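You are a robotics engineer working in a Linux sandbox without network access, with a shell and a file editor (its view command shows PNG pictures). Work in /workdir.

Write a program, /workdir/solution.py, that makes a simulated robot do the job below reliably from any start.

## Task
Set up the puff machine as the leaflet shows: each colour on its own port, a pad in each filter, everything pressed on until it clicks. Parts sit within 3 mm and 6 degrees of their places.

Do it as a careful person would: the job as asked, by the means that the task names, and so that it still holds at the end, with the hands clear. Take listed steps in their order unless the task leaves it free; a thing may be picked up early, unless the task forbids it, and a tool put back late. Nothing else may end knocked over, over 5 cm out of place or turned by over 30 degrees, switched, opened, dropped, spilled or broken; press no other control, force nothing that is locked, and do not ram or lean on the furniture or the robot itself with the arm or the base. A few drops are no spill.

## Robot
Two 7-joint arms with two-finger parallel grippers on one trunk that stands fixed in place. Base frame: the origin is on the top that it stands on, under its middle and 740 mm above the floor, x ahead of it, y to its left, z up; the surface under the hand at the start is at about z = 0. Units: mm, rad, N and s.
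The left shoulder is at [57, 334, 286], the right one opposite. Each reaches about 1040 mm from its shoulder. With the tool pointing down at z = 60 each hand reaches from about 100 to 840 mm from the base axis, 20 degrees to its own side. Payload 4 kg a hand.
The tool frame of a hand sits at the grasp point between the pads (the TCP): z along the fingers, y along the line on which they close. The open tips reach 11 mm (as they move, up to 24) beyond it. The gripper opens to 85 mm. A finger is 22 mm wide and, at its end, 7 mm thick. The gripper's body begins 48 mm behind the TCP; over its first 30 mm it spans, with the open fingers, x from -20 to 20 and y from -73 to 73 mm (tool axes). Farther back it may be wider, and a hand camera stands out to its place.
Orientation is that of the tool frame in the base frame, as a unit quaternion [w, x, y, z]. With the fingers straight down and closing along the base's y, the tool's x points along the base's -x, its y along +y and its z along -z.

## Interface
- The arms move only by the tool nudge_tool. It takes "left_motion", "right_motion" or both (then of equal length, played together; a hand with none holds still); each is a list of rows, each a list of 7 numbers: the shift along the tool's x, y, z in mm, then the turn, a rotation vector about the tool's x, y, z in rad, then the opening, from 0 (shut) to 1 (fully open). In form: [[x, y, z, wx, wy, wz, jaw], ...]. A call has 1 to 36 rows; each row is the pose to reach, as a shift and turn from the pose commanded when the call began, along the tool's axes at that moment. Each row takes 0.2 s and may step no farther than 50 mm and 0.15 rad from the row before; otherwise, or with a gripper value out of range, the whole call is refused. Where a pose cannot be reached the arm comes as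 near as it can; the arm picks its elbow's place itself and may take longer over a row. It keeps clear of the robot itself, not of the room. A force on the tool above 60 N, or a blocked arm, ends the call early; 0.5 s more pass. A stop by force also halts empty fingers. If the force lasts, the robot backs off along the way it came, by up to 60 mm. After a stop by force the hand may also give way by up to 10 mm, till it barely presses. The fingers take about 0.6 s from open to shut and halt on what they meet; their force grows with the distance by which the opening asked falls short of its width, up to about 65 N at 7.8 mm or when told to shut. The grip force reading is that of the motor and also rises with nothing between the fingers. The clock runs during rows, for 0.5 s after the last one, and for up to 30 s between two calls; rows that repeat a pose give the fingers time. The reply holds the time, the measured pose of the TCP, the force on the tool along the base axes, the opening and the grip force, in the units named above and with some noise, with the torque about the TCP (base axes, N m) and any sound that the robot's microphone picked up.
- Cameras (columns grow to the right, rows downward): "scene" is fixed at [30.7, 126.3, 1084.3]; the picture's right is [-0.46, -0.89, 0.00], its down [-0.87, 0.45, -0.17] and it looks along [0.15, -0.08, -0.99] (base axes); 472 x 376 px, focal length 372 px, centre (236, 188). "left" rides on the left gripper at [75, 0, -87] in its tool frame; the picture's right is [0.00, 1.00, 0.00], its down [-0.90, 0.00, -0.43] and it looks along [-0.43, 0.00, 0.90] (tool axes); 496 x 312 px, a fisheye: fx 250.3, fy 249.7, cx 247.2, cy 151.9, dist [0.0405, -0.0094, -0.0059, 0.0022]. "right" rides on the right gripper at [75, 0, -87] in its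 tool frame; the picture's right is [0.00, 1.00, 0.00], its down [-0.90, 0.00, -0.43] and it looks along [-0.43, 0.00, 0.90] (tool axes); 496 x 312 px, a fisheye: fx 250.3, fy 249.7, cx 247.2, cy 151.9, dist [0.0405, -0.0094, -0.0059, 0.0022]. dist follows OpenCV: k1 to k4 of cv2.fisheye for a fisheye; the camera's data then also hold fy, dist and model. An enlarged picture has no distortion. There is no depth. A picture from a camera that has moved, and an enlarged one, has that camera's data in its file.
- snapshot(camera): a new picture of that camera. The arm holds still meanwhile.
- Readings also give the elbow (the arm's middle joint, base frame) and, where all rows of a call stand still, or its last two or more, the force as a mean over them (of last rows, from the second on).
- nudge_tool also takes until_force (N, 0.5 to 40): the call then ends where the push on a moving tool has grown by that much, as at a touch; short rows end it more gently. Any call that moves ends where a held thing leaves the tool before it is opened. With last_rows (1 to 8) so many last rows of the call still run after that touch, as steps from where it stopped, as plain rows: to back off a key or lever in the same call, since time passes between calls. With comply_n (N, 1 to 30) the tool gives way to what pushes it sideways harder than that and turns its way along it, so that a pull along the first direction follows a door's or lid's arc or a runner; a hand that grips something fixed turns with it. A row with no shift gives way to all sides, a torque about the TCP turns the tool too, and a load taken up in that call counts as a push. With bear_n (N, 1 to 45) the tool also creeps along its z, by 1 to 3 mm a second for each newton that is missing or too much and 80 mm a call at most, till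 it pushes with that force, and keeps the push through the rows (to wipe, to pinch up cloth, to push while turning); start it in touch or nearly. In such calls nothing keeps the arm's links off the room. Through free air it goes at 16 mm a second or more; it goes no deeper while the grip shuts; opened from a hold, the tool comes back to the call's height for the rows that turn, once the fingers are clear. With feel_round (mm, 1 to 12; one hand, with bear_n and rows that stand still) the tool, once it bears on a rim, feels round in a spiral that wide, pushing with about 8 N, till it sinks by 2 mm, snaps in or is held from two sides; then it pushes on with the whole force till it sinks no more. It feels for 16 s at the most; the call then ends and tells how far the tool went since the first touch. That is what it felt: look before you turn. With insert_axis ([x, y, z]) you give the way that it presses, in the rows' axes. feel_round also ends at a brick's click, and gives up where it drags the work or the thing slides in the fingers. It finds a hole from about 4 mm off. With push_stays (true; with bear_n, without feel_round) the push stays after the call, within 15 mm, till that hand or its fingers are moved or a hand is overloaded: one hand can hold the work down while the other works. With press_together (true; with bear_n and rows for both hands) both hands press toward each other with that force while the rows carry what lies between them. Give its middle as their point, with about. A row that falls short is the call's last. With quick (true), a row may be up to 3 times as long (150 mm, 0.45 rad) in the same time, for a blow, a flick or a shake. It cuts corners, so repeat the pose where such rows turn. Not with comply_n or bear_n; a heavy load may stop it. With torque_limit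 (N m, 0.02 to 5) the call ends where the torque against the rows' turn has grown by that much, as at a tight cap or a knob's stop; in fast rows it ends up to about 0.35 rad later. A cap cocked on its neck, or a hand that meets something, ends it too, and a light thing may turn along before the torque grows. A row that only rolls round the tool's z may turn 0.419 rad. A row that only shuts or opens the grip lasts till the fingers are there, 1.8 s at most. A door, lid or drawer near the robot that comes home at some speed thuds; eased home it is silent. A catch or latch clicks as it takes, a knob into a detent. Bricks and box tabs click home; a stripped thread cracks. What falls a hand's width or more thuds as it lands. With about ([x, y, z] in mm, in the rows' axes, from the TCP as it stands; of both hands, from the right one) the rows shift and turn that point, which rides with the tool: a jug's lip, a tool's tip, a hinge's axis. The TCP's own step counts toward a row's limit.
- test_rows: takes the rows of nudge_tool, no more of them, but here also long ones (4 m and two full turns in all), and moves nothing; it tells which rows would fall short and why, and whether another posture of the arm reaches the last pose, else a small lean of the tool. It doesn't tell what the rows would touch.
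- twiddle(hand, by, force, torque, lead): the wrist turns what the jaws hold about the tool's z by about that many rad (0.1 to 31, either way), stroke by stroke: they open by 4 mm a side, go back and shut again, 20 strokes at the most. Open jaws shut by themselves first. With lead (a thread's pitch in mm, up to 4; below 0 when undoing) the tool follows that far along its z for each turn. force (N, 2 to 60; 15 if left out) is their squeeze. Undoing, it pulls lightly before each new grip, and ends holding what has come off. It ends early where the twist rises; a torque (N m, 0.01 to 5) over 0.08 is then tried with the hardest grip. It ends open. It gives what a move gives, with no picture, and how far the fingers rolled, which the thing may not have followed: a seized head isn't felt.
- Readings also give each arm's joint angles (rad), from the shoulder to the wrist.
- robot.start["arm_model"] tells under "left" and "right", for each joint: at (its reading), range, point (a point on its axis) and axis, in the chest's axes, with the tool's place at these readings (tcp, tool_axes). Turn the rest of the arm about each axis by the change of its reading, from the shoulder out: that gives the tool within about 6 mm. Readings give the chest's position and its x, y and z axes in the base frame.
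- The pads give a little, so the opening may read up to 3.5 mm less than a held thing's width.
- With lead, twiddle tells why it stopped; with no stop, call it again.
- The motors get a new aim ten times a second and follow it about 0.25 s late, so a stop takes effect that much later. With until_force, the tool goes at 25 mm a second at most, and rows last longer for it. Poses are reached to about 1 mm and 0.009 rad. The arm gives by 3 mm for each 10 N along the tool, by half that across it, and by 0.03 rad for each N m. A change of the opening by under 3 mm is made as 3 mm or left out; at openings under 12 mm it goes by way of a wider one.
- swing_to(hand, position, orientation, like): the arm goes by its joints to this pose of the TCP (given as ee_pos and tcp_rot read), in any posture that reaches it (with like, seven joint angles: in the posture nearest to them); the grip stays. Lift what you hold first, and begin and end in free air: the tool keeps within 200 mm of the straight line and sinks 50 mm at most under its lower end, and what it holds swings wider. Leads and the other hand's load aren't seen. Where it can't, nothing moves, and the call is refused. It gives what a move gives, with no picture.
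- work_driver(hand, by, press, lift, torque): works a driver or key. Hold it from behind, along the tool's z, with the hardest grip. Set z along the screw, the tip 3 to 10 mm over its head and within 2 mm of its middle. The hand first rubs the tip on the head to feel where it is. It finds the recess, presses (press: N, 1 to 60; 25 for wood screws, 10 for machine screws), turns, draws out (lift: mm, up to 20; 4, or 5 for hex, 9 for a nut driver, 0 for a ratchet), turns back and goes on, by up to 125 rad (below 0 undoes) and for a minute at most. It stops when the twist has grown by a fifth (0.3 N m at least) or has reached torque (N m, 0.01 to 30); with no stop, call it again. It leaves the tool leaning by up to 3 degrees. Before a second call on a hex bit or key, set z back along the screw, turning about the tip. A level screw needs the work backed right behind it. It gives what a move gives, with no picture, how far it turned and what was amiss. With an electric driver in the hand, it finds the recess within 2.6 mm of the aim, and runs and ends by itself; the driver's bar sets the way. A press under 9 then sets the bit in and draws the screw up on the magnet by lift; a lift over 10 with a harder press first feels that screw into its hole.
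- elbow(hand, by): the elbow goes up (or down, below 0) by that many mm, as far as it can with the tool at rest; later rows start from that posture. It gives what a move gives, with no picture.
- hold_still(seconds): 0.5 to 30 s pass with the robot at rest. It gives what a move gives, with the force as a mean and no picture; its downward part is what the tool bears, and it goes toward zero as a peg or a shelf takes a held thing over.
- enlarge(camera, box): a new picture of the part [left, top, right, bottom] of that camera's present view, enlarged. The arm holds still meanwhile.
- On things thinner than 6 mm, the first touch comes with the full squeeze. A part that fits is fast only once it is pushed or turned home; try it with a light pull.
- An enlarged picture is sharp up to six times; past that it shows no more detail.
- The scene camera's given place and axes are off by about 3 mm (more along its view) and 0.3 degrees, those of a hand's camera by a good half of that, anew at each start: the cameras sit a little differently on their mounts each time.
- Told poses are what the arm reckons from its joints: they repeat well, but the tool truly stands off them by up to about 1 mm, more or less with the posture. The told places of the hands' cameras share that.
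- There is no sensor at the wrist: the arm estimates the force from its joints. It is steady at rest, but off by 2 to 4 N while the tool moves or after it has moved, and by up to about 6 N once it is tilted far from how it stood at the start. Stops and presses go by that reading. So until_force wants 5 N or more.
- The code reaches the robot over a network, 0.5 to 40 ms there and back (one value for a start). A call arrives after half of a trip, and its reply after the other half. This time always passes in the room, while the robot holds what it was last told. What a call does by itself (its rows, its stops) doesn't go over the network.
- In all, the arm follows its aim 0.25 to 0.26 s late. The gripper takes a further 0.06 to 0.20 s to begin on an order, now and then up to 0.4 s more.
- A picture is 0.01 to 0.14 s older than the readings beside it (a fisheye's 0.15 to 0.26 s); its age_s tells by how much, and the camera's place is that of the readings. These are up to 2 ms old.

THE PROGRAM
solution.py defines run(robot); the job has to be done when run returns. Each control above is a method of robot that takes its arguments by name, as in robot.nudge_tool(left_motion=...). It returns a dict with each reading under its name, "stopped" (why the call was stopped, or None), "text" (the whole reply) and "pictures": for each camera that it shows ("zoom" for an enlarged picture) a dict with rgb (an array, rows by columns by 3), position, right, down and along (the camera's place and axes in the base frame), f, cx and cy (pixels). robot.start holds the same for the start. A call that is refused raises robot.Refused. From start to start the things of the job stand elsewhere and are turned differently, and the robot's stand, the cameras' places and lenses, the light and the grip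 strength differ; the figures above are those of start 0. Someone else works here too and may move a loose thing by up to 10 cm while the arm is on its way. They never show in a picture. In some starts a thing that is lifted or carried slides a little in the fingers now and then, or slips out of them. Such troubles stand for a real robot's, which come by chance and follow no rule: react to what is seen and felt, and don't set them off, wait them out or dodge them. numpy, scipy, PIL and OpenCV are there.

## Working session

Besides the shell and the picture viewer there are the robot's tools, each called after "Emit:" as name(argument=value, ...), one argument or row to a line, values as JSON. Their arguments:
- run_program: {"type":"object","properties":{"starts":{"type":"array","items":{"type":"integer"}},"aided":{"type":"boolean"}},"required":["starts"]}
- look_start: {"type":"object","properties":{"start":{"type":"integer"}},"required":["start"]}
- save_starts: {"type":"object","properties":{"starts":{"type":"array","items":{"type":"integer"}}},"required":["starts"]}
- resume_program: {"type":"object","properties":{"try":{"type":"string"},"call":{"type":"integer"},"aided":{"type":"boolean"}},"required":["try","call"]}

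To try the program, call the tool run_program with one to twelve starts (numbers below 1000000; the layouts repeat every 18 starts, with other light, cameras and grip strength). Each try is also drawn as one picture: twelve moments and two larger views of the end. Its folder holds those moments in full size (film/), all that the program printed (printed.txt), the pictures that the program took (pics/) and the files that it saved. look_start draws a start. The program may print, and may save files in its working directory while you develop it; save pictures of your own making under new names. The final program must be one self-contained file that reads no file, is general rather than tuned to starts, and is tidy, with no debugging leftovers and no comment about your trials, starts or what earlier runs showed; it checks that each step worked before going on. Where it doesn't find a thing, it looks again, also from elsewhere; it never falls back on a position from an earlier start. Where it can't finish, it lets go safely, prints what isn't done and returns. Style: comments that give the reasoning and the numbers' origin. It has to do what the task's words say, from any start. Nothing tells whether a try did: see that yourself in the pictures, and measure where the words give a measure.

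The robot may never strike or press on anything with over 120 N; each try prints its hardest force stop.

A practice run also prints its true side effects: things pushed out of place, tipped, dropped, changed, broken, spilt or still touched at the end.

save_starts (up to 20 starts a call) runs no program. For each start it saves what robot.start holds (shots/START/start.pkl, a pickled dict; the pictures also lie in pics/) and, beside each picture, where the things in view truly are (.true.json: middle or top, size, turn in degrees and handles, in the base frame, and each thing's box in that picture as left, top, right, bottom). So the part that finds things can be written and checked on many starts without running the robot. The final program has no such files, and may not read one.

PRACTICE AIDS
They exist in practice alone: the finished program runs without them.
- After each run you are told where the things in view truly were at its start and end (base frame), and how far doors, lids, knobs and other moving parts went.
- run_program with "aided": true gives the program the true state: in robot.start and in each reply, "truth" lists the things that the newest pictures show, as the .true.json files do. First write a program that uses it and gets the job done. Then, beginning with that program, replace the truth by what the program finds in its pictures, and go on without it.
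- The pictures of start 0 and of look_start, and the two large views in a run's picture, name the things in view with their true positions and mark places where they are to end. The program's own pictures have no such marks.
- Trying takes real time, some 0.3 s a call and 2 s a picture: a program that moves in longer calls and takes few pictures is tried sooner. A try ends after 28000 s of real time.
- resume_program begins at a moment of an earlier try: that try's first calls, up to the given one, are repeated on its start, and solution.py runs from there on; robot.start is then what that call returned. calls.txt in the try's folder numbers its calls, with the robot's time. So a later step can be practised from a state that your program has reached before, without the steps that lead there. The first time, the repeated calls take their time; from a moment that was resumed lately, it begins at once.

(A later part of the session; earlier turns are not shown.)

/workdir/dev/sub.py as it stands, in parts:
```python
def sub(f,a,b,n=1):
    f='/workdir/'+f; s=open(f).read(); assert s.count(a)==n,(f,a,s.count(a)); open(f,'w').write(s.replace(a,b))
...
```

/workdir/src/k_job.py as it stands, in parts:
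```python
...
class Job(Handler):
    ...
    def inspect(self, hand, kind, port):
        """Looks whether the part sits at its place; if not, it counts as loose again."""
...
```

```bash
cd /workdir; sed -n 235,460p src/k_job.py; cat dev/walls.py; cat dev/x_drop.py; cat dev/state.py
```

```text
                blockers = Space(view.robot_solids + self.solids([socket]) + held.solids())
                seen = fit(socket.put(socket.foot + offset, EZ), view, blockers, loose=(1, 1, 0.6), wobble=0.01)
                if seen.quality > 0.35:
                    offset = (seen.at(seen.shape.length) - socket.foot) * (1, 1, 0)
            seat.foot[:2] = stack[0].foot[:2] + offset[:2]
            if kind == "cover" and colour_share(stack[-1], view, Space(view.robot_solids + held.solids())) < 0.4:
                self.last_seen["pad"] = stack.pop().middle
                raise Trouble(f"the pad is no longer in the {port} cup")
            axes = shortest_turn(held.axis, EZ) @ axes
            stance = dataclasses.replace(stance, position=seat.foot - axes @ hand.load.foot, axes=axes)
            angles, cost = hand.joints(stance.position, axes)
            if cost + self.crowding(self.obstacles(hand, stack), hand, angles, hand.gap) == np.inf:
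                stance = self.stance_for_load(hand, seat, stack)
            elif held.tilt < 0.07 and apart(held.foot, seat.foot) < 6:
                return stance
        raise Trouble(f"the {hand.load} can't be fitted as it sits in the fingers")

    @staticmethod
    def press(hand, rest, deepest, steer, firmest=FIRMEST):
        """Pushes down in small steps till it has snapped and bears on the socket's bottom.

        Under load the arm wanders outward by 0.1 mm a newton. A socket that holds the hand is
        yielded to; a part that would cock instead needs the hand steered back onto its line.
        """
        line = hand.pose[0]
        while hand.pose[0][2] > deepest:
            force = hand.reading("force") - rest
            # The arm gives 0.15 mm a newton across the tool; two thirds of that per step don't overshoot.
            aside = 0.1 * np.sign(force) * np.maximum(np.abs(force) - 2.5, 0) + steer * (line - hand.pose[0])
            step = np.clip(aside, -1.2, 1.2) * (1, 1, 0) - 2 * EZ
            if force[2] > (TOUCH if hand.snapped else firmest) or hand.shift(step):
                break

    def insert(self, hand, port):
        """Sets the held part into its socket and, if the grip allows, presses it home."""
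        kind = hand.load.kind
        entry = GRIPS[kind].entry
        for attempt in range(3):
            stance = self.aim(hand, port, doubted=attempt > 0)
            home = stance.position[2]
            hand.follow([stance.raised(entry + 25)], stride=25)
            if hand.go(*stance.raised(entry + 5), until_force=TOUCH + 2):
                self.suspects.add(port)
                raise Trouble(f"the {hand.load} met something over its socket")
            rest, hand.snapped = hand.reading("force"), False
            hand.go(*stance.raised(-1.5), until_force=TOUCH)
            # The chamfers take up the first 2 mm. A light push lets them centre the part; feeling
            # round drags the stack askew, so it is kept for a part that truly stands on the rim.
            touch, rim = hand.pose[0][2], home + entry - 2.2
            if touch > rim and kind != "pad":
                self.press(hand, rest, min(rim, touch - 1.5), steer=0, firmest=1.5 * TOUCH)
            if hand.pose[0][2] > max(rim, touch - 1.5) and (attempt > 0 or kind == "pad"):
                hand.follow([hand.pose], bear_n=TOUCH + 2, feel_round=4, insert_axis=(-EZ @ hand.pose[1]).tolist())
            inside = hand.snapped or hand.pose[0][2] <= max(rim, touch - 1.5)
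            # A pad only lies in its cup, and a seal would turn in its slanted grip.
            if inside and kind not in ("pad", "seal"):
                self.press(hand, rest, home - 4, steer=0.8 * (kind in RODS))
            if hand.snapped and kind in RODS:
                # Each joint has some 3 degrees of play, so the stack is set upright by its top.
                self.ease_off(hand, rest)
                askew = hand.load.carried(*hand.pose).middle - self.stacks[port][0].foot - hand.bias
                hand.shift(np.clip(-askew, -4, 4) * (1, 1, 0), stride=1.5)
            # A loose e-cigarette wouldn't stand.
            if hand.snapped or (inside and kind != "e-cigarette"):
                self.let_go(hand, rest, stance.opening)
                return
            hand.shift(30 * EZ, stride=10)
        self.suspects.add(port)
        raise Trouble(f"the {hand.load} does not go into its socket")

    def press_on_top(self, kind, port):
        """Presses a part that stands in its socket home with the flat of the shut fingertips."""
        seat, entry = self.seat(kind, port), GRIPS[kind].entry
        top = seat.shape.outline[-1, 1] if kind == "cup" else seat.shape.length
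        hold = Hold(seat.put((tip_reach(0) + top) * EZ, -EZ), 0, 0, 0)
        stances = [self.stance(self.obstacles(hand, self.stacks[port]), hand, hold, seat, inertia=0.25)
                   for hand in self.hands]
        stance = min(filter(None, stances), key=lambda stance: stance.cost, default=None)
        if stance is None:
            raise Trouble(f"no hand gets straight over the {seat}")
        hand = stance.hand
        hand.set_opening(0)
        self.stacks[port].append(seat.put(seat.foot + entry * EZ, EZ))
        try:
            self.travel(hand, *stance.raised(entry + 30))
        finally:
            self.stacks[port].pop()
        hand.go(*stance.raised(entry + 5))
        rest, hand.snapped = hand.reading("force"), False
        hand.go(*stance.raised(-1.5), until_force=TOUCH)
        self.press(hand, rest, stance.position[2] - 4, steer=1.0)
        hand.shift((0.35 * FIRMEST + 50) * EZ, stride=15)
        hand.set_opening(FULL_GAP / 2)
        return hand

    def inspect(self, hand, kind, port):
        """Looks whether the part sits at its place; if not, it counts as loose again."""
        seat = self.seat(kind, port)
        view = self.close_up(hand, np.vstack(seat.hulls(seat.shape.drums)), 25)
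        blockers = Space(view.robot_solids + self.solids())
        seen = fit(seat, view, blockers, loose=(3, 3, 3), wobble=0.1)
        if hand.snapped and seen.quality > 0.2:     # the click tells its place better than a picture
            return
        seen = polish(seen, view, blockers)
        # Tighter than the task's 3 mm and 6 degrees by what the picture may be off.
        if seen.quality > 0.35 and np.linalg.norm(seen.foot - seat.foot) < 2.7 and seen.tilt < 0.08:
            return
        if seen.quality > 0.35:
            self.note(seen)
        self.last_seen[str(seat)] = seat.middle
        self.suspects.add(port)
        raise Trouble(f"the {seat} does not sit at its place")

    def attempt(self, kind, port):
        """One go at a step: fits the part, or makes room for taking it."""
        seat = self.seat(kind, port)
        if port in self.suspects:
            self.suspects.remove(port)
            self.look_at_stack(port)
            return
        for thing in self.loose:
            if str(thing) != str(seat) and Space(seat.solids()).distance(skin(thing.solids(), 5), 5).min() < 2:
                self.make_room(thing, None)
                return
        if not any(str(thing) == str(seat) for thing in self.loose):
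            self.search(kind, seat.colour, self.last_seen.pop(str(seat), None))
        plans = [(thing, self.plan(thing, port)) for thing in self.loose if str(thing) == str(seat)]
        if not plans:
            raise Lost(f"the {seat} is not to be seen")
        thing, stance = min(plans, key=lambda pair: pair[1].cost if pair[1] else np.inf)
        if stance is None:
            self.make_room(thing, port)
            return
        hand = self.take(thing, stance, port)
        self.insert(hand, port)
        if kind != "pad" and not hand.snapped:
            hand = self.press_on_top(kind, port)
        self.inspect(hand, kind, port)
        self.stacks[port].append(seat)

    def awkward(self, step):
        """The loose parts that will be hard to fit from where they lie, with what that would cost:
        the one for this step, and those near the ports once the stacks have grown."""
        found, stacks = [], self.stacks
        self.stacks = {port: list(stack) for port, stack in stacks.items()}
        for kind, port in [step] + [later for later in self.undone() if later != step]:
            seat = self.seat(kind, port)
            for thing in self.loose:
                if str(thing) == str(seat) and ((kind, port) == step or any(
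                        len(self.stacks[each]) > len(stack) and apart(stack[0].foot, thing.middle) < 170
                        for each, stack in stacks.items())):
                    stance = self.plan(thing, port, () if (kind, port) == step else self.loose)
                    found.append((thing, stance.cost if stance else np.inf))
            self.stacks[port].append(seat)
        self.stacks = stacks
        return [(thing, cost) for thing, cost in found if cost > 11 and not self.in_block(thing)]

    def clear_away(self, step, moved):
        """Moves such a part to a bare spot if that is easier, twice at most. Tells whether it did."""
        for thing, cost_later in self.awkward(step):
            stance = self.plan(thing) if moved.count(str(thing)) < 2 else None
            if stance and stance.cost < cost_later - 4:
                moved.append(str(thing))
                self.set_down(self.take(thing, stance))
                return True
        return False

    def assemble(self):
        """Goes through the steps in their order; a port is left as it is once a step on it won't work."""
        patience, troubled, moved = dict.fromkeys(STEPS, 14), False, []
        while True:
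            given_up = {port for kind, port in self.undone() if patience[kind, port] <= 0}
            steps = [(kind, port) for kind, port in self.undone() if port not in given_up]
            if not steps:
                return
            patience[steps[0]] -= 1
            try:
                if troubled:
                    self.recover()
                troubled = False
                if not self.clear_away(steps[0], moved):
                    self.attempt(*steps[0])
            except FAULTS as trouble:
                print(f"Trying again: {trouble}.")
                patience[steps[0]] -= 4 * isinstance(trouble, Lost)
                troubled = True

    def review(self):
        """A last look from well above, where the hand is also clear: are the stacks still straight?"""
        tops = [stack[-1] for stack in self.stacks.values()]
        ends = np.vstack([top.ends for top in tops])
        view = self.close_up(self.approach(ends.mean(axis=0), 400), ends, 30)
        for top in tops:
            seen = fit(top, view, Space(view.robot_solids + self.solids([top])), loose=(3, 3, 0.5), wobble=0.1)
            if seen.quality < 0.3 or seen.tilt > np.radians(6):
                print(f"Not sure that the {top} still sits straight.")

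    def finish(self):
        """Leaves the hands empty and clear, and tells what isn't done."""
        for action in [self.recover] + [self.review] * bool(self.stacks):
            try:
                action()
            except FAULTS as trouble:
                print(f"At the end {trouble}.")
        for hand in self.hands:
            if hand.load:       # no bare spot could be got to, so it is lowered where it is
                rest = hand.reading("force")
                hand.shift(-hand.pose[0][2] * EZ, until_force=TOUCH)
                self.let_go(hand, rest, hand.gap + 12)
        for kind, port in self.undone():
            print(f"Not done: the {kind} over the {port} port.")


def run(robot):
    job = Job(robot)
    for _ in range(3):
        try:
            job.survey()
        except FAULTS as trouble:
            print(f"Looking round again: {trouble}.")
        else:
            job.assemble()
            break
    job.finish()
# walls.py kind n: parts put at random against the fixtures' walls; how often is there a grip?
exec(open('/workdir/dev/state.py').read())
kind,n=sys.argv[1],int(sys.argv[2]); rng=np.random.default_rng(1)
runs=['020_start1','020_start2','020_start6','020_start8','020_start13']+[f'022_start{k}' for k in (7,9,10,11,12,14,15,16,17)]
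def case():
    while True:
        run=runs[rng.integers(len(runs))]; port='white' if kind=='flow tube' else 'green'
        d=[d for d in states(run) if d['name']=='attempt' and d['args']==[kind,port]][0]; job=job_at(run,d)
        col=own_colour(kind,port); job.loose=[t for t in job.loose if (t.kind,t.colour)!=(kind,col)]
        f=job.fixtures[rng.integers(len(job.fixtures))]
        if f.kind=='leaflet': p=np.array([rng.uniform(-200,200),0,0]); nrm=-EY
        else:
            if rng.random()<.8: s=rng.choice([-1,1]); p=np.array([rng.uniform(-1,1)*f.size[0],s*f.size[1],0]); nrm=s*EY
            else: s=rng.choice([-1,1]); p=np.array([s*f.size[0],rng.uniform(-1,1)*f.size[1],0]); nrm=s*EX
        p=f.origin+f.axes@p; nrm=f.axes@nrm
        tilt=np.radians({'cup':0,'pad':0,'cover':0}.get(kind,90)); hd=rng.uniform(0,6.28)
        if kind in RODS: hd=np.arctan2(nrm[1],nrm[0])+np.pi/2*rng.choice([-1,1])+rng.normal()*.25
        ax=np.cos(tilt)*EZ+np.sin(tilt)*level(hd); th=Thing(kind,col,np.zeros(3),ax); th.foot=th.foot-th.middle*(1,1,0)-th.bottom*EZ
        pts=skin(th.solids(),4); th.foot=th.foot+p+nrm*(rng.uniform(-1,2)-(pts@nrm).min())
        if Space(ROBOT_BASE+job.solids([f])).distance(skin(th.solids(),4),5).min()<0 or (f.kind=='machine' and Space(f.solids()).distance(skin(th.solids(),4),5).min()<-1.5): continue
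        job.loose.append(th); return run,job,th,port,f
if __name__=='__main__':
    R=[]
    for k in range(n):
        run,job,th,port,f=case(); t=time.time(); s=job.plan(th,port); s2=job.plan(th) if s is None or s.cost>11 else None
        c=min([x.cost for x in (s,s2) if x],default=np.inf); R.append(c)
        if c>20:
            t=time.time(); s3=job.plan_push(th)
            print(k,run,f.kind,((th.middle-f.origin)@f.axes).round()[:2],(th.axis@f.axes).round(2),round(c,1),'push',s3 and (s3[0].hand.side,round(s3[0].cost,1),(s3[1]@f.axes).round()[:2],round(np.arccos(min(-s3[0].axes[2,2],1)),2)),round(time.time()-t))
    R=np.array(R); print(kind,'none',np.isinf(R).mean(),'median',np.median(R).round(1))

# dev: lets parts fall once each, to practise the recovery
_trace=trace
def trace(job,rec):
    _trace(job,rec)
    seed=int(abs(rec.start['left_ee_pos'][0])*10); rng=np.random.default_rng(seed); done=set()
    mode={}
    def drop(h):
        print(f'[{len(rec.log)}] DROP',h.load,h.load.carried(*h.pose).middle.round(),file=LOG)
        o=h.opening; h.set_opening(h.gap+12); h.set_opening(o); raise Trouble(f'{len(done)} test drop')
    take,aim=job.take,job.aim
    def take2(th,st,port=None):
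        h=take(th,st,port); key=(th.kind,port)
        if port and key not in mode: mode[key]=rng.choice(['lift','over','none'],p=DROPS[th.kind])
        if port and key not in done and mode[key]=='lift': done.add(key); drop(h)
        return h
    def aim2(h,port,**k):
        s=aim(h,port,**k); key=(h.load.kind,port)
        if key not in done and mode.get(key)=='over': done.add(key); h.shift(np.r_[rng.uniform(-35,35,2),10]); drop(h)
        return s
    job.take,job.aim=take2,aim2
DROPS={'cup':(.5,.2,.3),'pad':(.2,.2,.6),'cover':(.5,.2,.3),'seal':(.4,.2,.4),'e-cigarette':(.8,.2,0),'flow tube':(.8,.2,0)}
LIMIT=40
# states(run): the saved states; job_at(run,state): a Job as it was then; job.robot replays from there
exec(open('/workdir/dev/grab.py').read())
def states(run): return pickle.load(open(f'/workdir/runs/{run}/states.pkl','rb'))
mk=lambda t:Thing(t[0],'glass' if t[0]=='flow tube' else t[1],*t[2:4]).rated(t[4])
def job_at(run,d,fake=None):
    fake=fake or Fake(run); fake.k=d['k']-1; job=Job(fake); job.fake=fake
    for k,p,s in d['fix']: x=Fixture(k,p); x.size=s; job.fixtures.append(x)
    job.loose=[mk(t) for t in d['loose']]; job.stacks={c:[mk(t) for t in s] for c,s in d['stacks'].items()}; job.indoors=d['indoors']; job.table_axes=d['axes']
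    job.rests=dict(zip(job.hands,d['rests'])); job.hands[0].readings.update(d['readings']); job.last_seen=dict(d['last_seen'])
    for h,(e,c),(l,o,hold) in zip(job.hands,d['cams'],d['loads']):
        h.camera_error,h.colour_cast=e,c; h.load=l and mk(l); h.opening=o; h.hold=hold and Hold(mk(hold[0]),*hold[1:])
    for h,b in zip(job.hands,d.get('bias',())): h.bias=b
    return job
def view_at(job,k):
    r=job.fake.reply(k); h=job.hands[r['args']['camera']=='right']
    v=View(list(r['pictures'].values())[0],h,h.solids_in_own_view()+job.other(h).solids()+ROBOT_BASE); v.truth=r.get('truth',[]); return v
def true_name(th):
    name={'cup':'filter cup','cover':'filter cover'}.get(th.kind,th.kind); return {'pad':'filter pad','flow tube':'flow tube'}.get(th.kind,f'{th.colour} {name}')
def versus(th,truth):
    T=[t for t in truth if t['name']==true_name(th)]; s=f'q{th.quality:.2f} tilt {np.degrees(th.tilt):.1f}'
    if not T: return s
    t=min(T,key=lambda t:np.linalg.norm(t['centre']-th.middle)); return s+f"/{t['tilt']} d{(th.middle-t['centre']).round(1).tolist()}"
```

```bash
cd /workdir; cat src/i_survey.py
```

```text
# ---------------------------------------------------------------- learning what is where

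# The leaflet's steps in its order: the kind and the colour of the port that it goes over.
STEPS = [(kind, colour) for kind in ("cup", "pad", "cover", "seal", "e-cigarette") for colour in ("red", "green")]
STEPS.append(("flow tube", "white"))


def own_colour(kind, port_colour):
    return {"pad": "white", "flow tube": "glass"}.get(kind, port_colour)


class Survey(Scene):
    """Finds the fixtures and the parts, and finds again what has been moved or dropped."""

    def start_up(self):
        """Both hands straight up over the tallest thing (the leaflet, 265 mm), then to rest."""
        for hand in self.hands:
            position, axes = hand.pose
            hand.go(np.r_[position[:2], max(position[2], 385)], axes)
        for hand in sorted(self.hands, key=lambda hand: -hand.outward * hand.pose[0][1]):
            # A hand starts at its roll joint's limit, at either end of the range.
            position, axes = hand.pose
            roll = hand.angles[6]
            axes = axes @ about_z(-np.sign(roll) * max(abs(roll) - 1.6, 0))
            if not hand.swing(position, axes):
                hand.go(position, axes)
            self.travel(hand, *hand.forward(self.rests[hand])[2:], make_room=False)

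    def panorama(self, hand, station):
        """Four snapshots all round from one place; the camera slants, so they cover the table."""
        heading = np.arctan2(*(station - hand.shoulder)[1::-1])
        poses = [about_z(heading + (k + 0.5) * np.pi / 2) @ DOWN for k in range(4)]
        roll = hand.joints(*hand.pose)[0][6]
        views = []
        for axes in sorted(poses, key=lambda axes: -np.sign(roll) * hand.joints(station, axes)[0][6]):
            self.travel(hand, station, axes)
            views.append(self.snapshot(hand))
        return views

    @staticmethod
    def balance(hand, views):
        """Most of what the camera sees is the grey table, which gives its colour cast."""
        points = table_grid(10)[25:70, 50:130].copy()
        pixels = np.vstack([view.sample(view.picture["rgb"], points)[view.sample(view.free, points) > 0.99]
                            for view in views]) + 1.0
        hand.colour_cast = np.median(pixels / pixels.mean(axis=1, keepdims=True), axis=0)
        for view in views:
            view.balance(hand.colour_cast)

    def find_fixtures(self):
        """Returns the snapshots that it took."""
        views, found = [], None
        for x, y in ((400, 170), (520, 60), (280, 100)):
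            for hand in self.hands:
                views += self.panorama(hand, np.array([x, y * hand.outward, 400.0]))
                self.balance(hand, [view for view in views if view.hand is hand])
            found = find_machine(views)
            if found is None:
                continue
            machine, ports = found
            leaflet = find_leaflet(views, machine)
            self.fixtures = [machine] + ([leaflet] if leaflet else [])
            self.fixtures += find_blocks(views, self.fixtures)
            self.stacks = {colour: [Thing("port", colour, foot)] for colour, foot in ports.items()}
            if len(self.fixtures) == 4:
                break
        if not self.fixtures:
            raise Trouble("the machine was not found")
        self.table_axes = self.fixtures[0].axes[:, :2]
        known = np.vstack([fixture.corners() for fixture in self.fixtures] + [380 * EY, -380 * EY, 520 * EX])
        self.indoors = np.vstack([self.indoors, find_table(views, self.fixtures, known)])
        return views

    def calibrate_cameras(self, views):
        """Also places the ports exactly, and the machine's body by them."""
        machine, ports = self.fixtures[0], [stack[0] for stack in self.stacks.values()]
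        tops = np.array([port.at(14) for port in ports])
        found = {}
        for hand in self.hands[::-1]:
            space, poses = self.obstacles(hand), []
            # High enough to pass over e-cigarettes in the blocks, which aren't placed yet.
            for distance, rolls in ((235, (1, 4, 7, 10)), (370, (2, 8))):
                positions, axes, angles, costs = self.vantages(hand, tops.mean(axis=0), distance)
                for roll in rolls:
                    tried = {k: costs[k] + abs(k % 12 - roll) + self.crowding(space, hand, angles[k], FULL_GAP, False)
                             for k in range(len(costs))
                             if abs(k % 12 - roll) <= 1 and costs[k] < np.inf and positions[k][2] > 140}
                    k = min(tried, key=tried.get, default=None)
                    if k is not None and tried[k] < np.inf:
                        poses.append((angles[k][6], positions[k], axes[k]))
            if len(poses) < 3:
                continue
            close, side = [], np.sign(hand.joints(*hand.pose)[0][6])
            for _, position, axes in sorted(poses, key=lambda pose: -side * pose[0]):
                self.travel(hand, position, axes)
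                close.append(self.close_up(hand, tops, 26))
            found[hand] = np.array([port.foot for port in calibrate(hand, close, ports)])
            views.append(self.snapshot(hand))
        if not found:
            raise Trouble("no hand gets over the machine")
        feet = np.mean(list(found.values()), axis=0)
        for port, foot in zip(ports, feet):
            port.foot = foot
        for hand, own in found.items():
            hand.bias = (own - feet).mean(axis=0)
        for view in views:
            view.correct(view.hand.camera_error)
        # The ports stand on the body's middle line, the outer ones 35 mm from its ends.
        first, *_, last = sorted((port.foot for port in ports), key=lambda foot: foot @ machine.axes[:, 0])
        machine = Fixture("machine", [*(first + last)[:2] / 2, np.arctan2(*(last - first)[1::-1])])
        machine.size[0] = apart(first, last) / 2 + 35.5
        self.fixtures[0] = machine
        pale = [np.log(view.rgb.min(axis=2) + 4) for view in views]
        self.fixtures = [Fixture("block", settle_outline(views, pale, old.place, block_outline, (3, 2, 2), 0.3)[0])
                         if old.kind == "block" else old for old in self.fixtures]

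    def undone(self):
        return [(kind, port) for kind, port in STEPS if all(thing.kind != kind for thing in self.stacks.get(port, []))]

    def missing(self, colour):
        """The kinds of this colour of which not all are known."""
        held = [hand.load for hand in self.hands if hand.load]
        return [kind for kind in KINDS[colour] if (2 if kind == "pad" else 1) > sum(
            (thing.kind, thing.colour) == (kind, colour) for thing in self.things() + held)]

    def note(self, thing):
        """Takes a part in; a record of it at another place is out of date then."""
        same = [old for old in self.loose if (old.kind, old.colour) == (thing.kind, thing.colour)]
        if thing.kind not in self.missing(thing.colour):
            if not same:
                return
            self.loose.remove(min(same, key=lambda old: apart(old.middle, thing.middle)))
        self.loose.append(thing)
        self.indoors = np.vstack([self.indoors, thing.middle - thing.shape.radius, thing.middle + thing.shape.radius])

    def in_block(self, thing):
        return thing.kind in RODS and thing.tilt < 0.1 and thing.bottom < 24 and any(
            fixture.kind == "block" and fixture.carries(thing.foot) for fixture in self.fixtures)

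    def rested(self, thing, view, without=()):
        """The size in one picture gives the height to some 3 mm; what it rests on gives it exactly.

        Of poses that match about as well, the plainer one is taken: flat on a top, then leaning.
        """
        others = [other for other in self.things() if other not in without]
        blockers = Space(view.robot_solids + self.solids(without))

        def unpropped(pose):
            return blockers.distance(skin(pose.solids(), 5), 5).min() > 3

        options = []
        if thing.bottom > 4:
            afloat = polish(thing, view, blockers)
            options.append((-0.1 * unpropped(afloat), afloat))
        for floor in floors_under(thing.middle, view, others, self.fixtures):
            if thing.bottom - floor > 15 or (floor - thing.bottom > 15 and floor > 0):
                continue
            leaning = polish(fit(thing.lowered(floor, view), view, blockers, floor=floor), view, blockers, floor)
            stable = min(abs(np.degrees(leaning.tilt) - tilt) for tilt in RESTS[thing.kind]) < 6
            options.append((0.04 if stable or not unpropped(leaning) else -0.06, leaning))
            if abs(leaning.axis[2]) > 0.9:
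                options.append((0.12, fit(leaning.turned(EZ * leaning.axis[2]).lowered(floor, view), view, blockers,
                                          wobble=1e-4, floor=floor)))
            if abs(leaning.axis[2]) < 0.25:
                foot, top = view.at_height(view.project(leaning.ends), floor + thing.shape.radius)
                lying = thing.put((foot + top - thing.shape.length * unit(top - foot)) / 2, top - foot)
                options.append((0.12, fit(lying, view, blockers, floor=floor, square_to=EZ)))
        # No part lies inside a pad; what seems to, lies on it.
        pads = [other for other in others if other.kind == "pad"]
        best = max(options, key=lambda pair: pair[0] + pair[1].quality - 0.3 * any(
            apart(pad.middle, pair[1].middle) < 20 and pair[1].bottom < pad.middle[2] + 3 for pad in pads))[1]
        return best.turned(-best.axis) if best.kind == "pad" and best.axis[2] < 0 else best     # its faces are alike

    def unexplained(self, view, spot, colour, radius):
        """Where the picture shows the colour near the spot apart from the known things, the largest first."""
        seen = sorted(blobs(view, colour, self.things(), self.fixtures), key=lambda blob: -blob[1])
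        return [point for point, area in seen if apart(point, spot) < radius + np.sqrt(area) / 2]

    def take_in(self, view, spot, colour, radius):
        """Recognises the short parts of the colour that the picture shows near the spot."""
        tried = []
        for _ in range(4 * (colour != "glass")):
            near = [point for point in self.unexplained(view, spot, colour, radius)
                    if all(apart(point, before) > 4 for before in tried)]
            if not near:
                break
            tried.append(near[0])
            thing = recognise(view, near[0], colour, self.things(), self.fixtures)
            if thing and view.frames(thing.middle, 10):
                self.note(self.rested(thing, view))

    def take_in_rod(self, view, spot, colour, radius):
        """Places a missing slender part that the picture, just taken, may show near the spot.
        One picture hardly tells its slope toward the camera, so it is looked at from three sides."""
        kinds, near = set(self.missing(colour)) & set(RODS), self.unexplained(view, spot, colour, radius)
        if not kinds or not near:
            return
        kind, sight = kinds.pop(), np.array([view.at_height(view.project(near[0]), height) for height in (5, 100)])
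        views = [self.close_up(view.hand, sight, 65)]
        for _ in range(2):
            hand = self.approach(sight.mean(axis=0), 290, [each.eye for each in views] * 2, [view.hand])
            views.append(self.close_up(hand, sight, 65))
        thing = triangulate(kind, colour, views, near[0], self.things(), self.fixtures)
        if thing:
            floors = [0] + [fixture.top for fixture in self.fixtures if fixture.carries(thing.middle)]
            floor = RODS[kind] if self.in_block(thing) else min(floors, key=lambda floor: abs(thing.bottom - floor))
            self.note(thing.lowered(floor if abs(thing.bottom - floor) < 4 else None, view))

    def look_at_block(self, block, unlike=()):
        """Finds what stands in its holes; returns where the camera was."""
        holes = block.origin + np.outer(BLOCK_HOLES, block.axes[:, 0])
        # From its side, so that the things in it don't hide each other.
        ends = [block.origin + 300 * EZ + side * 140 * block.axes[:, 0] for side in (-1, 1)]
        hand = self.approach(block.origin + 50 * EZ, 330, [*ends, *unlike])
        view = self.close_up(hand, np.vstack([holes + 24 * EZ, holes + 108 * EZ]), 22)
        for colour in KINDS:
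            for kind in set(self.missing(colour)) & set(RODS):
                blockers = Space(view.robot_solids + self.solids())
                tried = [fit(Thing(kind, colour, hole + RODS[kind] * EZ), view, blockers, (4, 2.5, 1.5, 1, 0.8),
                             loose=(3, 3, 0.1), wobble=0.01) for hole in holes]
                painted = [thing for thing in tried if thing.quality > 0.4 and (colour not in PAINTS or np.median(tint(
                    view.sample(view.rgb, np.linspace(thing.at(35), thing.at(85), 9)[None]), colour)) > 0.15)]
                if painted:
                    self.note(max(painted, key=lambda thing: thing.quality))
        return view.eye

    def follow_up(self, views, colours, visited):
        """Goes to look closely at what the snapshots show of missing parts."""
        for colour in colours:
            while self.missing(colour):
                seen = [blob for view in views for blob in blobs(view, colour, self.things(), self.fixtures)]
                points = np.array([point for point, _ in seen])
                options = []
                for point, area in seen:
                    eyes = [eye for old, old_colour, eye in visited if old_colour == colour and apart(old, point) < 25]
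                    # A part lies still in all views; ghosts of tall or far things don't.
                    votes = min((np.linalg.norm(points - point, axis=1) < 15).sum(), 3)
                    reach = min(apart(point, hand.shoulder) for hand in self.hands)
                    if len(eyes) < 2 and reach < 1000 and point[0] > 0 and self.outdoors(point) < 200:
                        unlike_pad = abs(np.log(area / 950)) if colour == "white" else -np.log(area) / 8
                        options.append((3 * len(eyes) - votes + unlike_pad + self.outdoors(point) / 100, point, eyes))
                if not options or sum(old_colour == colour for _, old_colour, _ in visited) > 14:
                    break
                _, point, eyes = min(options, key=lambda option: option[0])
                visited.append((point, colour, point + 300 * EZ))
                try:
                    hand = self.approach(point, 290, eyes)
                except Trouble:
                    continue
                view = self.close_up(hand, point, 72)
                visited[-1] = (point, colour, view.eye)
                for each in KINDS:
                    if self.missing(each):
                        self.take_in(view, point, each, 45)
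                with contextlib.suppress(Trouble):
                    self.take_in_rod(view, point, colour, 70)

    def survey(self):
        """Takes stock of everything on the table before anything is touched."""
        self.start_up()
        views = self.find_fixtures()
        self.choose_rests()
        self.calibrate_cameras(views)
        for block in self.fixtures:
            if block.kind == "block":
                self.look_at_block(block)
        self.follow_up(views, KINDS, [])
        self.choose_rests()

    def follow_block(self, block):
        """Looks where the block stands now, in case someone has moved it; returns its record."""
        view = self.snapshot(self.approach(block.origin, 400))
        others = [fixture for fixture in self.fixtures if fixture is not block]
        for seen in find_blocks([view], others):
            if 6 < apart(seen.origin, block.origin) < 130 and view.frames(seen.corners() + seen.top * EZ).all():
                self.loose = [thing for thing in self.loose if not block.carries(thing.foot)]
                self.fixtures = others + [seen]
                return seen
        return block

    def look_at_stack(self, port, rod_colour=None):
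        """Checks that what lies loose in its cup is still there, and finds what has fallen onto it."""
        stack = self.stacks[port]
        top = stack[-1].at(stack[-1].shape.length)
        view = self.close_up(self.approach(top, 230), top, 70)
        if stack[-1].kind == "pad" and colour_share(stack[-1], view, Space(view.robot_solids)) < 0.2:
            self.last_seen["pad"] = stack.pop().middle
        spot = view.at_height(view.project(top), 14)
        for colour in KINDS:
            if colour in PAINTS or self.missing(colour):
                self.take_in(view, spot, colour, 60)
        if rod_colour:
            self.take_in_rod(view, spot, rod_colour, 70)

    def search(self, kind, colour, near=None):
        """Looks for a missing part: where it was last, then in the blocks, then all over the table."""
        machine, visited, eyes = self.fixtures[0], [], []

        def look_round(spot):
            view = self.snapshot(self.approach(spot, 400, eyes[-1:]))
            eyes.append(view.eye)
            self.follow_up([view], [colour], visited)

        def look_in(block):
            block = self.follow_block(block)
            eye = self.look_at_block(block)
            if kind in self.missing(colour):
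                self.look_at_block(block, [eye])

        def look_on(port):
            self.look_at_stack(port, colour)

        blocks = [block for block in self.fixtures if block.kind == "block" and kind in RODS]
        looks = [(look_in, block) for block in blocks]
        if near is not None:
            first = [look for look in looks if look[1].carries(near)]
            first += [(look_on, port) for port, stack in self.stacks.items() if apart(stack[0].foot, near) < 40]
            looks = first + [(look_round, near * (1, 1, 0))] * 2 + [look for look in looks if look not in first]
        looks += [(look_round, machine.origin + machine.axes @ (x, y, 0))
                  for x in (0, -280, 280, -520, 520) for y in (-130, 130)]
        looks += [(look_on, port) for port in self.stacks]
        for look, where in looks:
            if kind in self.missing(colour):
                with contextlib.suppress(Trouble):      # what one place doesn't show, the next may
                    look(where)
```

```bash
cd /workdir; cat src/h_scene.py; cat dev/x_log.py dev/x_run.py dev/build.py
```

```text
# ---------------------------------------------------------------- getting about without touching

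def spare(clearance, least, ample):
    """A cost: infinite below the least clearance, 1 there, 0 from the ample one on."""
    return np.inf if clearance < least else max((ample - clearance) / (ample - least), 0) ** 2


class Scene:
    """What is known to stand where, and the two hands moving and looking among it."""

    def __init__(self, robot):
        readings = dict(robot.start)
        self.hands = [Hand(robot, readings, side) for side in ("left", "right")]
        self.fixtures, self.loose = [], []
        self.stacks = {}            # by colour: the port and what is fitted on it
        self.failed_stances = []    # others are preferred from then on
        self.suspects = set()       # the ports at which something went wrong
        self.last_seen = {}         # by kind and colour: where a part went missing
        # Walls aren't mapped; a rectangle square to the table is known to be free of them. At
        # first it holds the hands, the arms' columns, the way back of the mast and the work's place.
        self.indoors = np.array([hand.pose[0] for hand in self.hands] + [385 * EY, -385 * EY, -160 * EX, 520 * EX])
        self.table_axes = np.eye(3)[:, :2]
        self.rests = {hand: self.rest_angles(hand, 0.0) for hand in self.hands}

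    def other(self, hand):
        return self.hands[hand is self.hands[0]]

    def things(self):
        return self.loose + [thing for stack in self.stacks.values() for thing in stack]

    def solids(self, without=()):
        return [solid for item in self.fixtures + self.things() if item not in without for solid in item.solids()]

    def obstacles(self, hand, without=()):
        """What this hand has to keep clear of while the other rests."""
        other = self.other(hand)
        return Space(ROBOT_BASE + self.solids(without) + other.solids(self.rests[other]))

    def outdoors(self, points, radius=0.0):
        """How far balls round the points stand out of the rectangle known to be free of walls."""
        known, points = self.indoors @ self.table_axes, points @ self.table_axes
        return np.maximum(np.maximum(known.min(axis=0) - points, points - known.max(axis=0)).max(axis=-1) + radius, 0)

    def arm_room(self, space, hand, angles):
        """The room round the arm's links (some 52 mm thick from their axes) and their way out of doors."""
        elbow, wrist, position, axes = hand.forward(angles)
        arm = np.vstack([np.linspace(position - 200 * axes[:, 2], wrist, 4), np.linspace(wrist, elbow, 8)[1:],
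                         np.linspace(elbow, hand.shoulder, 9)[1:5]])
        return min(space.distance(arm, 110).min(), arm[:, 2].min()) - 52, self.outdoors(arm, 52).max()

    def clearances(self, space, hand, angles, gap):
        """Room round fingers, gripper body and arm; the fingers' height; the way out of doors."""
        position, axes = hand.forward(angles)[2:]
        fingers, body = (position + points @ axes.T for points in gripper_skin(round(gap)))
        arm, outdoors = self.arm_room(space, hand, angles)
        return (space.distance(fingers, 30).min(), min(space.distance(body, 40).min(), body[:, 2].min()),
                arm, fingers[:, 2].min(), max(self.outdoors(body).max(), outdoors))

    def crowding(self, space, hand, angles, gap, tight=True):
        """The cost of a posture's nearness to things. Only gripping may come tight."""
        fingers, body, arm, height, outdoors = self.clearances(space, hand, angles, gap)
        if height < (0.5 if tight else 30) or (outdoors > 10 and not tight):
            return np.inf
        return (4 * spare(fingers, *((0.8, 6) if tight else (18, 30)))
                + 3 * spare(body, *((3.5, 18) if tight else (18, 40))) + 2 * spare(arm, 5, 45) + (outdoors / 6) ** 2)

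    def rest_angles(self, hand, outward):
        """Drawn in and high, turned outward by so much, the camera toward the middle."""
        heading = outward * hand.outward
        position = hand.shoulder * (1, 1, 0) + 215 * level(heading) + 400 * EZ
        return hand.joints(position, about_z(heading + hand.outward * np.pi / 2) @ DOWN)[0]

    def choose_rests(self):
        """As far outward as is known to be free of walls."""
        for hand in self.hands:
            for outward in (1.2, 0.9, 0.6, 0.3, 0.0):
                angles = self.rest_angles(hand, outward)
                if self.clearances(Space(ROBOT_BASE), hand, angles, FULL_GAP)[4] == 0 or outward == 0:
                    self.rests[hand] = angles
                    break

    def rest(self, hand):
        position, axes = hand.forward(self.rests[hand])[2:]
        if np.linalg.norm(hand.pose[0] - position) > 15:
            self.travel(hand, position, axes, make_room=False)

    def route(self, space, hand, position, axes):
        """The lowest way to a pose that has room, as lists of joint angles between its corners."""
        ends = [hand.pose, (position, axes)]
        first, last = (hand.joints(*pose)[0] for pose in ends)
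        load = skin(hand.load.solids(), 12) if hand.load else None

        def room(angles):
            fingers, body, arm, height, outdoors = self.clearances(space, hand, angles, hand.gap)
            if load is not None:
                _, _, tcp, tool = hand.forward(angles)
                points = tcp + load @ tool.T
                fingers, height = min(fingers, space.distance(points, 30).min()), min(height, points[:, 2].min())
            return min(fingers, body, arm + 10, height), outdoors

        def raised(pose, height):
            for rise in np.linspace(max(height - pose[0][2], 0), 0, 6):
                angles, cost = hand.joints(pose[0] + rise * EZ, pose[1])
                if cost < np.inf:
                    break
            return angles

        def ways():
            """Straight, then ever higher, then by way of upright poses; the roll is done early or late."""
            for rise in (0, 50, 100, 160, 230):
                yield [raised(pose, min(min(ends[0][0][2], position[2]) + rise, 400)) for pose in ends]
            grid = [hand.shoulder * (1, 1, 0) + radius * level(-inward * hand.outward) + height * EZ
                    for inward in (0, 0.4, 0.8, 1.2) for radius in (270, 400, 540) for height in (200, 300, 400)]
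            grid.sort(key=lambda via: sum(np.linalg.norm(via - pose[0]) for pose in ends))
            for via, rise, roll in itertools.product(grid, (0, 80), ((first[6] + last[6]) / 2, first[6], last[6])):
                angles, cost = hand.joints(via, about_z(np.arctan2(*(via - hand.shoulder)[1::-1]) + np.pi / 2) @ DOWN)
                if cost < np.inf:
                    before, after = (raised(pose, min(pose[0][2] + rise, via[2])) for pose in ends)
                    yield [before, np.r_[angles[:6], roll], after]

        (room_first, out_first), (room_last, out_last) = room(first), room(last)
        wanted, allowed = min(20, room_first - 1, room_last - 1), max(out_first, out_last, 5)
        needed, best = min(4, wanted), None
        for number, corners in enumerate(ways()):
            if best and needed > (wanted if number < 5 else min(wanted, 12)):      # a detour has to be worth it
                break
            corners = [first, *corners, last]
            legs = [hand.arc(a, b) for a, b in zip(corners, corners[1:]) if np.abs(a - b).max() > 1e-3] or [[last]]
            path = np.vstack([first] + legs)
            samples, least = np.vstack([path[1:], (path[1:] + path[:-1]) / 2]), wanted
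            for k in np.argsort(np.arange(len(samples)) % 5, kind="stable"):       # coarse first
                clear, outdoors = room(samples[k])
                least = min(least, clear, wanted - 2 * (outdoors - allowed))
                if least < needed:
                    break
            else:
                needed, best = least + 1, legs
        if best is None:
            raise Trouble(f"the {hand.side} hand has no clear way to {position.round()}")
        return best

    def rows_without_harm(self, space, hand, path):
        """How many steps of a path the creeping elbow keeps off walls, things and the joints' limits."""
        def strain(angles):
            room, outdoors = self.arm_room(space, hand, angles)
            return max(outdoors, 25 - room, 200 * (np.abs(angles) + 0.1 - JOINT_LIMITS).max(), 0)

        for k, actual in enumerate(hand.drift(zip(*hand.forward(path)[2:]))):
            if strain(actual) > strain(path[k]) + 12:
                return k
        return len(path)

    def travel(self, hand, position, axes, make_room=True):
        """Goes to a pose through free air, after the other hand has made room."""
        if make_room:
            self.rest(self.other(hand))
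        space = Space(ROBOT_BASE + self.solids() + self.other(hand).solids())
        # The arm lags its aim and so cuts corners; a repeated pose lets it catch up.
        path = np.vstack([[*leg, leg[-1]] for leg in self.route(space, hand, position, axes)])[:-1]
        while len(path):
            count = self.rows_without_harm(space, hand, path)
            if count < min(3, len(path)):       # a swing on the spot sets the elbow upright again
                hand.swing(*hand.pose)
                count = max(self.rows_without_harm(space, hand, path), 3)
            stretch, path = np.vstack([hand.joints(*hand.pose)[0], path[:count]]), path[count:]
            poses = list(zip(*hand.forward(stretch)[2:]))
            stopped = hand.follow(poses[1:])
            if stopped:
                if "blocked" in stopped:
                    reached = np.abs(stretch - hand.joints(*hand.pose)[0]).max(axis=1).argmin()
                    hand.follow(poses[max(reached - 3, 0):reached + 1][::-1])
                raise Trouble(f"the {hand.side} hand was stopped on its way: {stopped}")
        # The next move starts best with an upright elbow, but a swing would loosen the hold on a load.
        upright = hand.forward(hand.joints(position, axes)[0])[0]
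        if not hand.load and np.linalg.norm(hand.reading("elbow") - upright) > 75:
            hand.swing(position, axes)
        if np.linalg.norm(hand.pose[0] - position) > 10 or angle(hand.pose[1][:, 0], axes[:, 0]) > 0.1:
            raise Trouble(f"the {hand.side} hand did not get to {position.round()}")

    def picture(self, hand, control, **arguments):
        # A picture is up to 0.26 s older than its camera data, so the arm has to come to rest first.
        hand.call("hold_still", seconds=0.5)
        picture = hand.call(control, camera=hand.side, **arguments)["pictures"]["zoom" if arguments else hand.side]
        return View(picture, hand, hand.solids_in_own_view() + self.other(hand).solids() + ROBOT_BASE)

    def snapshot(self, hand):
        return self.picture(hand, "snapshot")

    def close_up(self, hand, points, margin):
        """An enlarged picture of the points with a margin (mm) round them."""
        position, axes = hand.pose
        local = ((np.atleast_2d(points) - position) @ axes - CAMERA) @ CAMERA_AXES
        distance = np.linalg.norm(local, axis=1, keepdims=True)
        pixels = (248, 154) + 255 * np.arccos(local[:, 2:] / distance) * unit(local[:, :2])
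        low, high = (pixels - 255 * margin / distance).min(axis=0), (pixels + 255 * margin / distance).max(axis=0)
        half = int(np.clip((high - low).max() / 2, 42, 155))       # six times is as sharp as it gets
        x, y = np.clip((low + high) / 2, half, np.array([496, 312]) - half).astype(int).tolist()
        return self.picture(hand, "enlarge", box=[x - half, y - half, x + half, y + half])

    def vantages(self, hand, spot, distance, rolls=12):
        """Poses that have the spot in the middle of the picture, with their joint angles and costs."""
        heading = np.arctan2(*(spot - hand.shoulder)[1::-1])
        leans, turns = np.array(list(itertools.product((0, 0.3, 0.6, 0.85, -0.3), np.arange(rolls) + 0.5))).T
        axes = about_z(heading) @ about_y(-leans) @ about_z(turns * 2 * np.pi / rolls) @ DOWN
        positions = spot - axes @ (CAMERA + distance * CAMERA_AXES[:, 2])
        angles, costs = hand.joints(positions, axes)
        slant = np.arccos(-(axes @ CAMERA_AXES[:, 2])[:, 2])
        return positions, axes, angles, costs + np.abs(leans) + ((slant - 0.45) / 0.3) ** 2

    def approach(self, spot, distance, unlike=(), hands=None):
        """Takes a camera to where it sees the spot well, if it can from another side than before."""
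        around = spot + np.array([0 * EZ] + [14 * level(a) for a in np.arange(8) * np.pi / 4])
        sight = Space(ROBOT_BASE + self.solids([thing for thing in self.things() if apart(thing.middle, spot) < 20]))
        around = around[sight.distance(around, 5) > 0]
        options = []
        for hand in hands or self.hands:
            now = hand.joints(*hand.pose)[0]
            resting = np.abs(now - self.rests[hand]).max() < 0.2
            for scale in (1, 1.3):
                for position, axes, angles, cost in zip(*self.vantages(hand, spot, scale * distance)):
                    eye = position + axes @ CAMERA
                    cost += 0.25 * np.abs(angles - now).max() + 0.5 * resting + 3 * (scale - 1)
                    cost += sum(6 * max(1 - angle(eye - spot, before - spot) / 0.7, 0) for before in unlike)
                    options.append((cost, hand, position, axes, angles, eye))
        spaces, best = {hand: self.obstacles(hand) for hand in self.hands}, (np.inf,)
        for cost, hand, position, axes, angles, eye in sorted(options, key=lambda option: option[0]):
            if cost >= best[0]:
                break
            cost += self.crowding(spaces[hand], hand, angles, FULL_GAP, tight=False)
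            cost += 8 * sight.hides(around, eye).mean() if len(around) else 0
            if cost < best[0]:
                best = (cost, hand, position, axes)
        if best[0] == np.inf:
            raise Trouble(f"no camera gets to see {spot.round()}")
        _, hand, position, axes = best
        if hand.load is None and hand.opening < FULL_GAP:
            hand.set_opening(FULL_GAP)
        self.travel(hand, position, axes)
        return hand

class Recorder:
    """dev: logs replies for offline replay"""
    def __init__(s,robot):
        s.r=robot; s.start=robot.start; s.Refused=robot.Refused; s.log=[s.strip(robot.start)]; s.truth={}; s.states=[]; s.see(robot.start)
    def see(s,r):
        T=r.get('truth',[]); names={t['name'] for t in T if t['name'] not in ('filter pad','parts block')}
        s.truth={k:v for k,v in s.truth.items() if k[0] not in names}
        for t in T: s.truth[(t['name'],tuple(t['centre']))]=t
    def strip(s,r):
        r=dict(r); r['pictures']={k:{a:b for a,b in p.items() if a!='rgb'} for k,p in r.get('pictures',{}).items()}; return r
    def __getattr__(s,n):
        def f(**k):
            try: r=getattr(s.r,n)(**k)
            except s.Refused as e:
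                print('REFUSED',n,e); s.log.append({'refused':str(e),'control':n}); raise
            s.log.append({**s.strip(r),'control':n,'args':k}); s.see(r)
            if r.get('stopped') and not k.get('until_force') and not k.get('feel_round'): print('   stop:',len(s.log)-1,r['stopped'][:110])
            return r
        return f
    def save(s):
        import pickle; pickle.dump(s.log,open('log.pkl','wb')); pickle.dump(s.states,open('states.pkl','wb'))
def truth_of(rec,th):
    name={'cup':'filter cup','cover':'filter cover'}.get(th.kind,th.kind); name={'pad':'filter pad','flow tube':'flow tube'}.get(th.kind,f'{th.colour} {name}')
    T=[t for t in rec.truth.values() if t['name']==name]
    return min(T,key=lambda t:apart(t['centre'],th.middle)) if T else None
def against(rec,th):
    t=truth_of(rec,th); s=f'{th} q{th.quality:.2f} tilt {np.degrees(th.tilt):.0f}'
    return s+(f"/{t['tilt']} d{(th.middle-t['centre']).round(1).tolist()}" if t else f' at {th.middle.round(1).tolist()}')

def trace(job,rec):
    import time
    def wrap(name,after):
        f=getattr(job,name)
        def g(*a,**k):
            k0=len(rec.log); r=f(*a,**k); after(r,k0,*a); return r
        setattr(job,name,g)
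    def slant(p): return round(np.degrees(np.arctan2(p.axis[0],-p.axis[2])),1)
    def lean(axes): return round(np.degrees(np.arccos(min(-axes[2,2],1))))
    wrap('measure',lambda r,k0,*a: print(f'  [{k0}] seen',against(rec,r),file=LOG))
    wrap('take',lambda h,k0,*a: print(f'  [{k0}] took {h.load} {h.side} slant {slant(h.load)} lean {lean(h.pose[1])} gap {h.gap} open {a[1].opening:.0f} cost {a[1].cost:.1f} foot {h.load.foot.round(1)}',file=LOG))
    def ml(r,k0,h,v,*a):
        held=h.load.carried(*h.pose); print(f'  [{k0}] load slant {slant(h.load)} foot {h.load.foot.round(1)} gap {h.gap}',against(rec,held),file=LOG)
    wrap('measure_load',ml)
    def aim(s,k0,h,c,*a):
        foot=s.position+s.axes@h.load.foot; print(f'  [{k0}] aim lean {lean(s.axes)} socket-port {(foot-job.stacks[c][0].foot)[:2].round(1)}',file=LOG); job._st=s
    wrap('aim',aim)
    def curve(k0,h):
        z=job._st.position if h.load else np.array([0,0,job._deep+4])
        return ' '.join(f"{r[h.side+'_ee_pos'][2]-z[2]:.1f}:{r[h.side+'_force'][2]:.0f}({r[h.side+'_force'][0]:.0f},{r[h.side+'_force'][1]:.0f})"+('*' if 'snap' in r['text'] else '') for r in rec.log[k0:] if 'clock' in r)
    def ins(r,k0,h,*a):
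        for k in range(k0,len(rec.log)):
            r=rec.log[k]; ar=r.get('args',{})
            if ar.get('until_force') or ar.get('feel_round'): print(f"  [{k}] {'feel' if ar.get('feel_round') else 'touch'} at",(np.array(r[h.side+'_ee_pos'])-job._st.position).round(1),r['stopped'] if ar.get('feel_round') else '',file=LOG)
    wrap('insert',ins)
    _s=job.stance
    wrap('press',lambda r,k0,h,*a: setattr(job,'_deep',a[1]) or print(f'  [{k0}] press',curve(k0-2,h),file=LOG))
    wrap('inspect',lambda r,k0,*a: print(f'  [{k0}] inspect',a[0].snapped,(truth_of(rec,job.seat(a[1],a[2])) or {}).get('centre'),file=LOG))
    wrap('set_down',lambda r,k0,*a: print(f'[{k0}] set down {job.loose[-1]} at {job.loose[-1].middle.round()}'))
    wrap('search',lambda r,k0,*a: print(f'[{k0}..{len(rec.log)}] search',a[:2]))
    def sv(r,k0):
        print('cams',[h.camera_error.round(4).tolist() for h in job.hands],[f.kind for f in job.fixtures],{c:s[0].foot.round(1).tolist() for c,s in job.stacks.items()},file=LOG)
        k=job.indoors@job.table_axes; print('table',(np.array([k.min(0),k.max(0)])@job.table_axes.T)[:,:2].round().tolist(),'rests',[round(a[0],1) for a in job.rests.values()],file=LOG)
        for th in job.loose: print('  ',against(rec,th),file=LOG)
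    wrap('survey',sv)
    wrap('attempt',lambda r,k0,*a: print(f'[{k0}..{len(rec.log)}] done',a,'t',job.hands[0].readings['clock'],file=LOG))
    th=lambda t:(t.kind,t.colour,t.foot.copy(),t.axis.copy(),t.quality)
    def snap(name):
        f=getattr(job,name)
        def g(*a,**k):
            rec.states.append(dict(name=name,k=len(rec.log),args=[th(x) if isinstance(x,Thing) else x.side if isinstance(x,Hand) else x if isinstance(x,str) else None for x in a],
                fix=[(x.kind,x.place,x.size) for x in job.fixtures],loose=[th(t) for t in job.loose],stacks={c:[th(t) for t in s] for c,s in job.stacks.items()},indoors=job.indoors,axes=job.table_axes,
                rests=list(job.rests.values()),readings={a:b for a,b in job.hands[0].readings.items() if a not in('pictures','arm_model','truth','text')},cams=[(h.camera_error,h.colour_cast) for h in job.hands],bias=[h.bias for h in job.hands],
                loads=[(h.load and th(h.load),h.opening,h.hold and (th(h.hold.part),h.hold.width,h.hold.opening,h.hold.gap,h.hold.cost,h.hold.fitting)) for h in job.hands],last_seen=dict(job.last_seen)))
            try: return f(*a,**k)
            except FAULTS as e:
                if not isinstance(e,Trouble): import traceback; traceback.print_exc(file=LOG); print('FAULT',repr(e))
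                if name in('attempt','clear_away','recover'):
                    print(f'[..{len(rec.log)}] TROUBLE',e,file=LOG); rec.troubles.append(str(e)[:25])
                    if len(rec.troubles)>LIMIT or rec.troubles[-4:]==[rec.troubles[-1]]*4: raise Abort(e)
                raise
        setattr(job,name,g)
    for n in('attempt','clear_away','measure','measure_load','inspect','recover','search','aim'): snap(n)

class Abort(Exception): pass
LIMIT=13
_run=run
def run(robot):
    import time
    global LOG,Job
    LOG=open('trace.txt','w')
    rec=Recorder(robot); job=Job(rec); t=time.process_time(); trace(job,rec)
    rec.troubles=[]
    Job=lambda r: job
    try: _run(rec)
    except Abort as e: print('ABORTED',e)
    finally:
        rec.save(); print('cpu',round(time.process_time()-t),'snaps',sum('snap' in r.get('text','') for r in rec.log),'swings',sum(r.get('control')=='swing_to' for r in rec.log)); LOG.close()
import sys,glob
# build.py [extra dev files]: joins src/*.py (and the extras) into solution.py
parts=[open(f).read() for f in sorted(glob.glob('/workdir/src/*.py'))]+[open(f).read() for f in sys.argv[1:]]
open('/workdir/solution.py','w').write(''.join(parts))
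```

```bash
cd /workdir; cat dev/sub.py; python - <<'E'
exec(open('/workdir/dev/sub.py').read())
import inspect
print(inspect.signature(sub))
E
ls runs | tail -15; cat runs/024_start908/printed.txt; ls runs/024_start908; tail -30 runs/024_start908/calls.txt | cut -c1-200
```

```text
def sub(f,a,b,n=1):
    f='/workdir/'+f; s=open(f).read(); assert s.count(a)==n,(f,a,s.count(a)); open(f,'w').write(s.replace(a,b))
def between(f,a,b,new):
    f='/workdir/'+f; s=open(f).read(); i=s.index(a); j=s.index(b,i) if b else len(s); open(f,'w').write(s[:i]+new+s[j:])
(f, a, b, n=1)
023_start16
023_start7
023_start9
024_start100
024_start1009
024_start1110
024_start1211
024_start201
024_start302
024_start403
024_start504
024_start605
024_start706
024_start807
024_start908
Trying again: seen from close by, the green seal has no room for the left hand.
Trying again: no hand has room to take the green seal.
Trying again: seen from close by, the green seal has no room for the left hand.
Trying again: no hand has room to take the green seal.
Trying again: no hand has room to take the green seal.
Trying again: no hand has room to take the green seal.
Trying again: no hand has room to take the green seal.
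Trying again: no hand has room to take the green seal.
Trying again: no hand has room to take the green seal.
Trying again: no hand has room to take the green seal.
Trying again: no hand has room to take the green seal.
Trying again: no hand has room to take the green seal.
Not done: the seal over the green port.
Not done: the e-cigarette over the green port.
calls.txt
film
film.png
pics
printed.txt
solution.py
454 821.2 s nudge_tool
455 824.6 s nudge_tool
456 825.5 s nudge_tool
457 826.6 s nudge_tool
458 827.9 s nudge_tool
459 829.2 s nudge_tool
460 837.2 s nudge_tool
461 838.5 s nudge_tool
462 839.5 s hold_still
463 839.5 s enlarge
464 840.3 s nudge_tool
465 841.7 s nudge_tool
466 843.2 s nudge_tool
467 843.9 s nudge_tool
468 844.6 s nudge_tool
469 845.3 s nudge_tool
470 846.0 s nudge_tool
471 846.8 s nudge_tool
472 847.5 s nudge_tool
473 848.2 s nudge_tool
474 848.9 s nudge_tool
475 849.8 s nudge_tool
476 851.5 s nudge_tool
477 852.5 s hold_still
478 852.5 s enlarge
479 853.8 s nudge_tool
480 856.5 s nudge_tool
481 859.6 s swing_to
482 860.6 s hold_still
483 860.6 s enlarge
```

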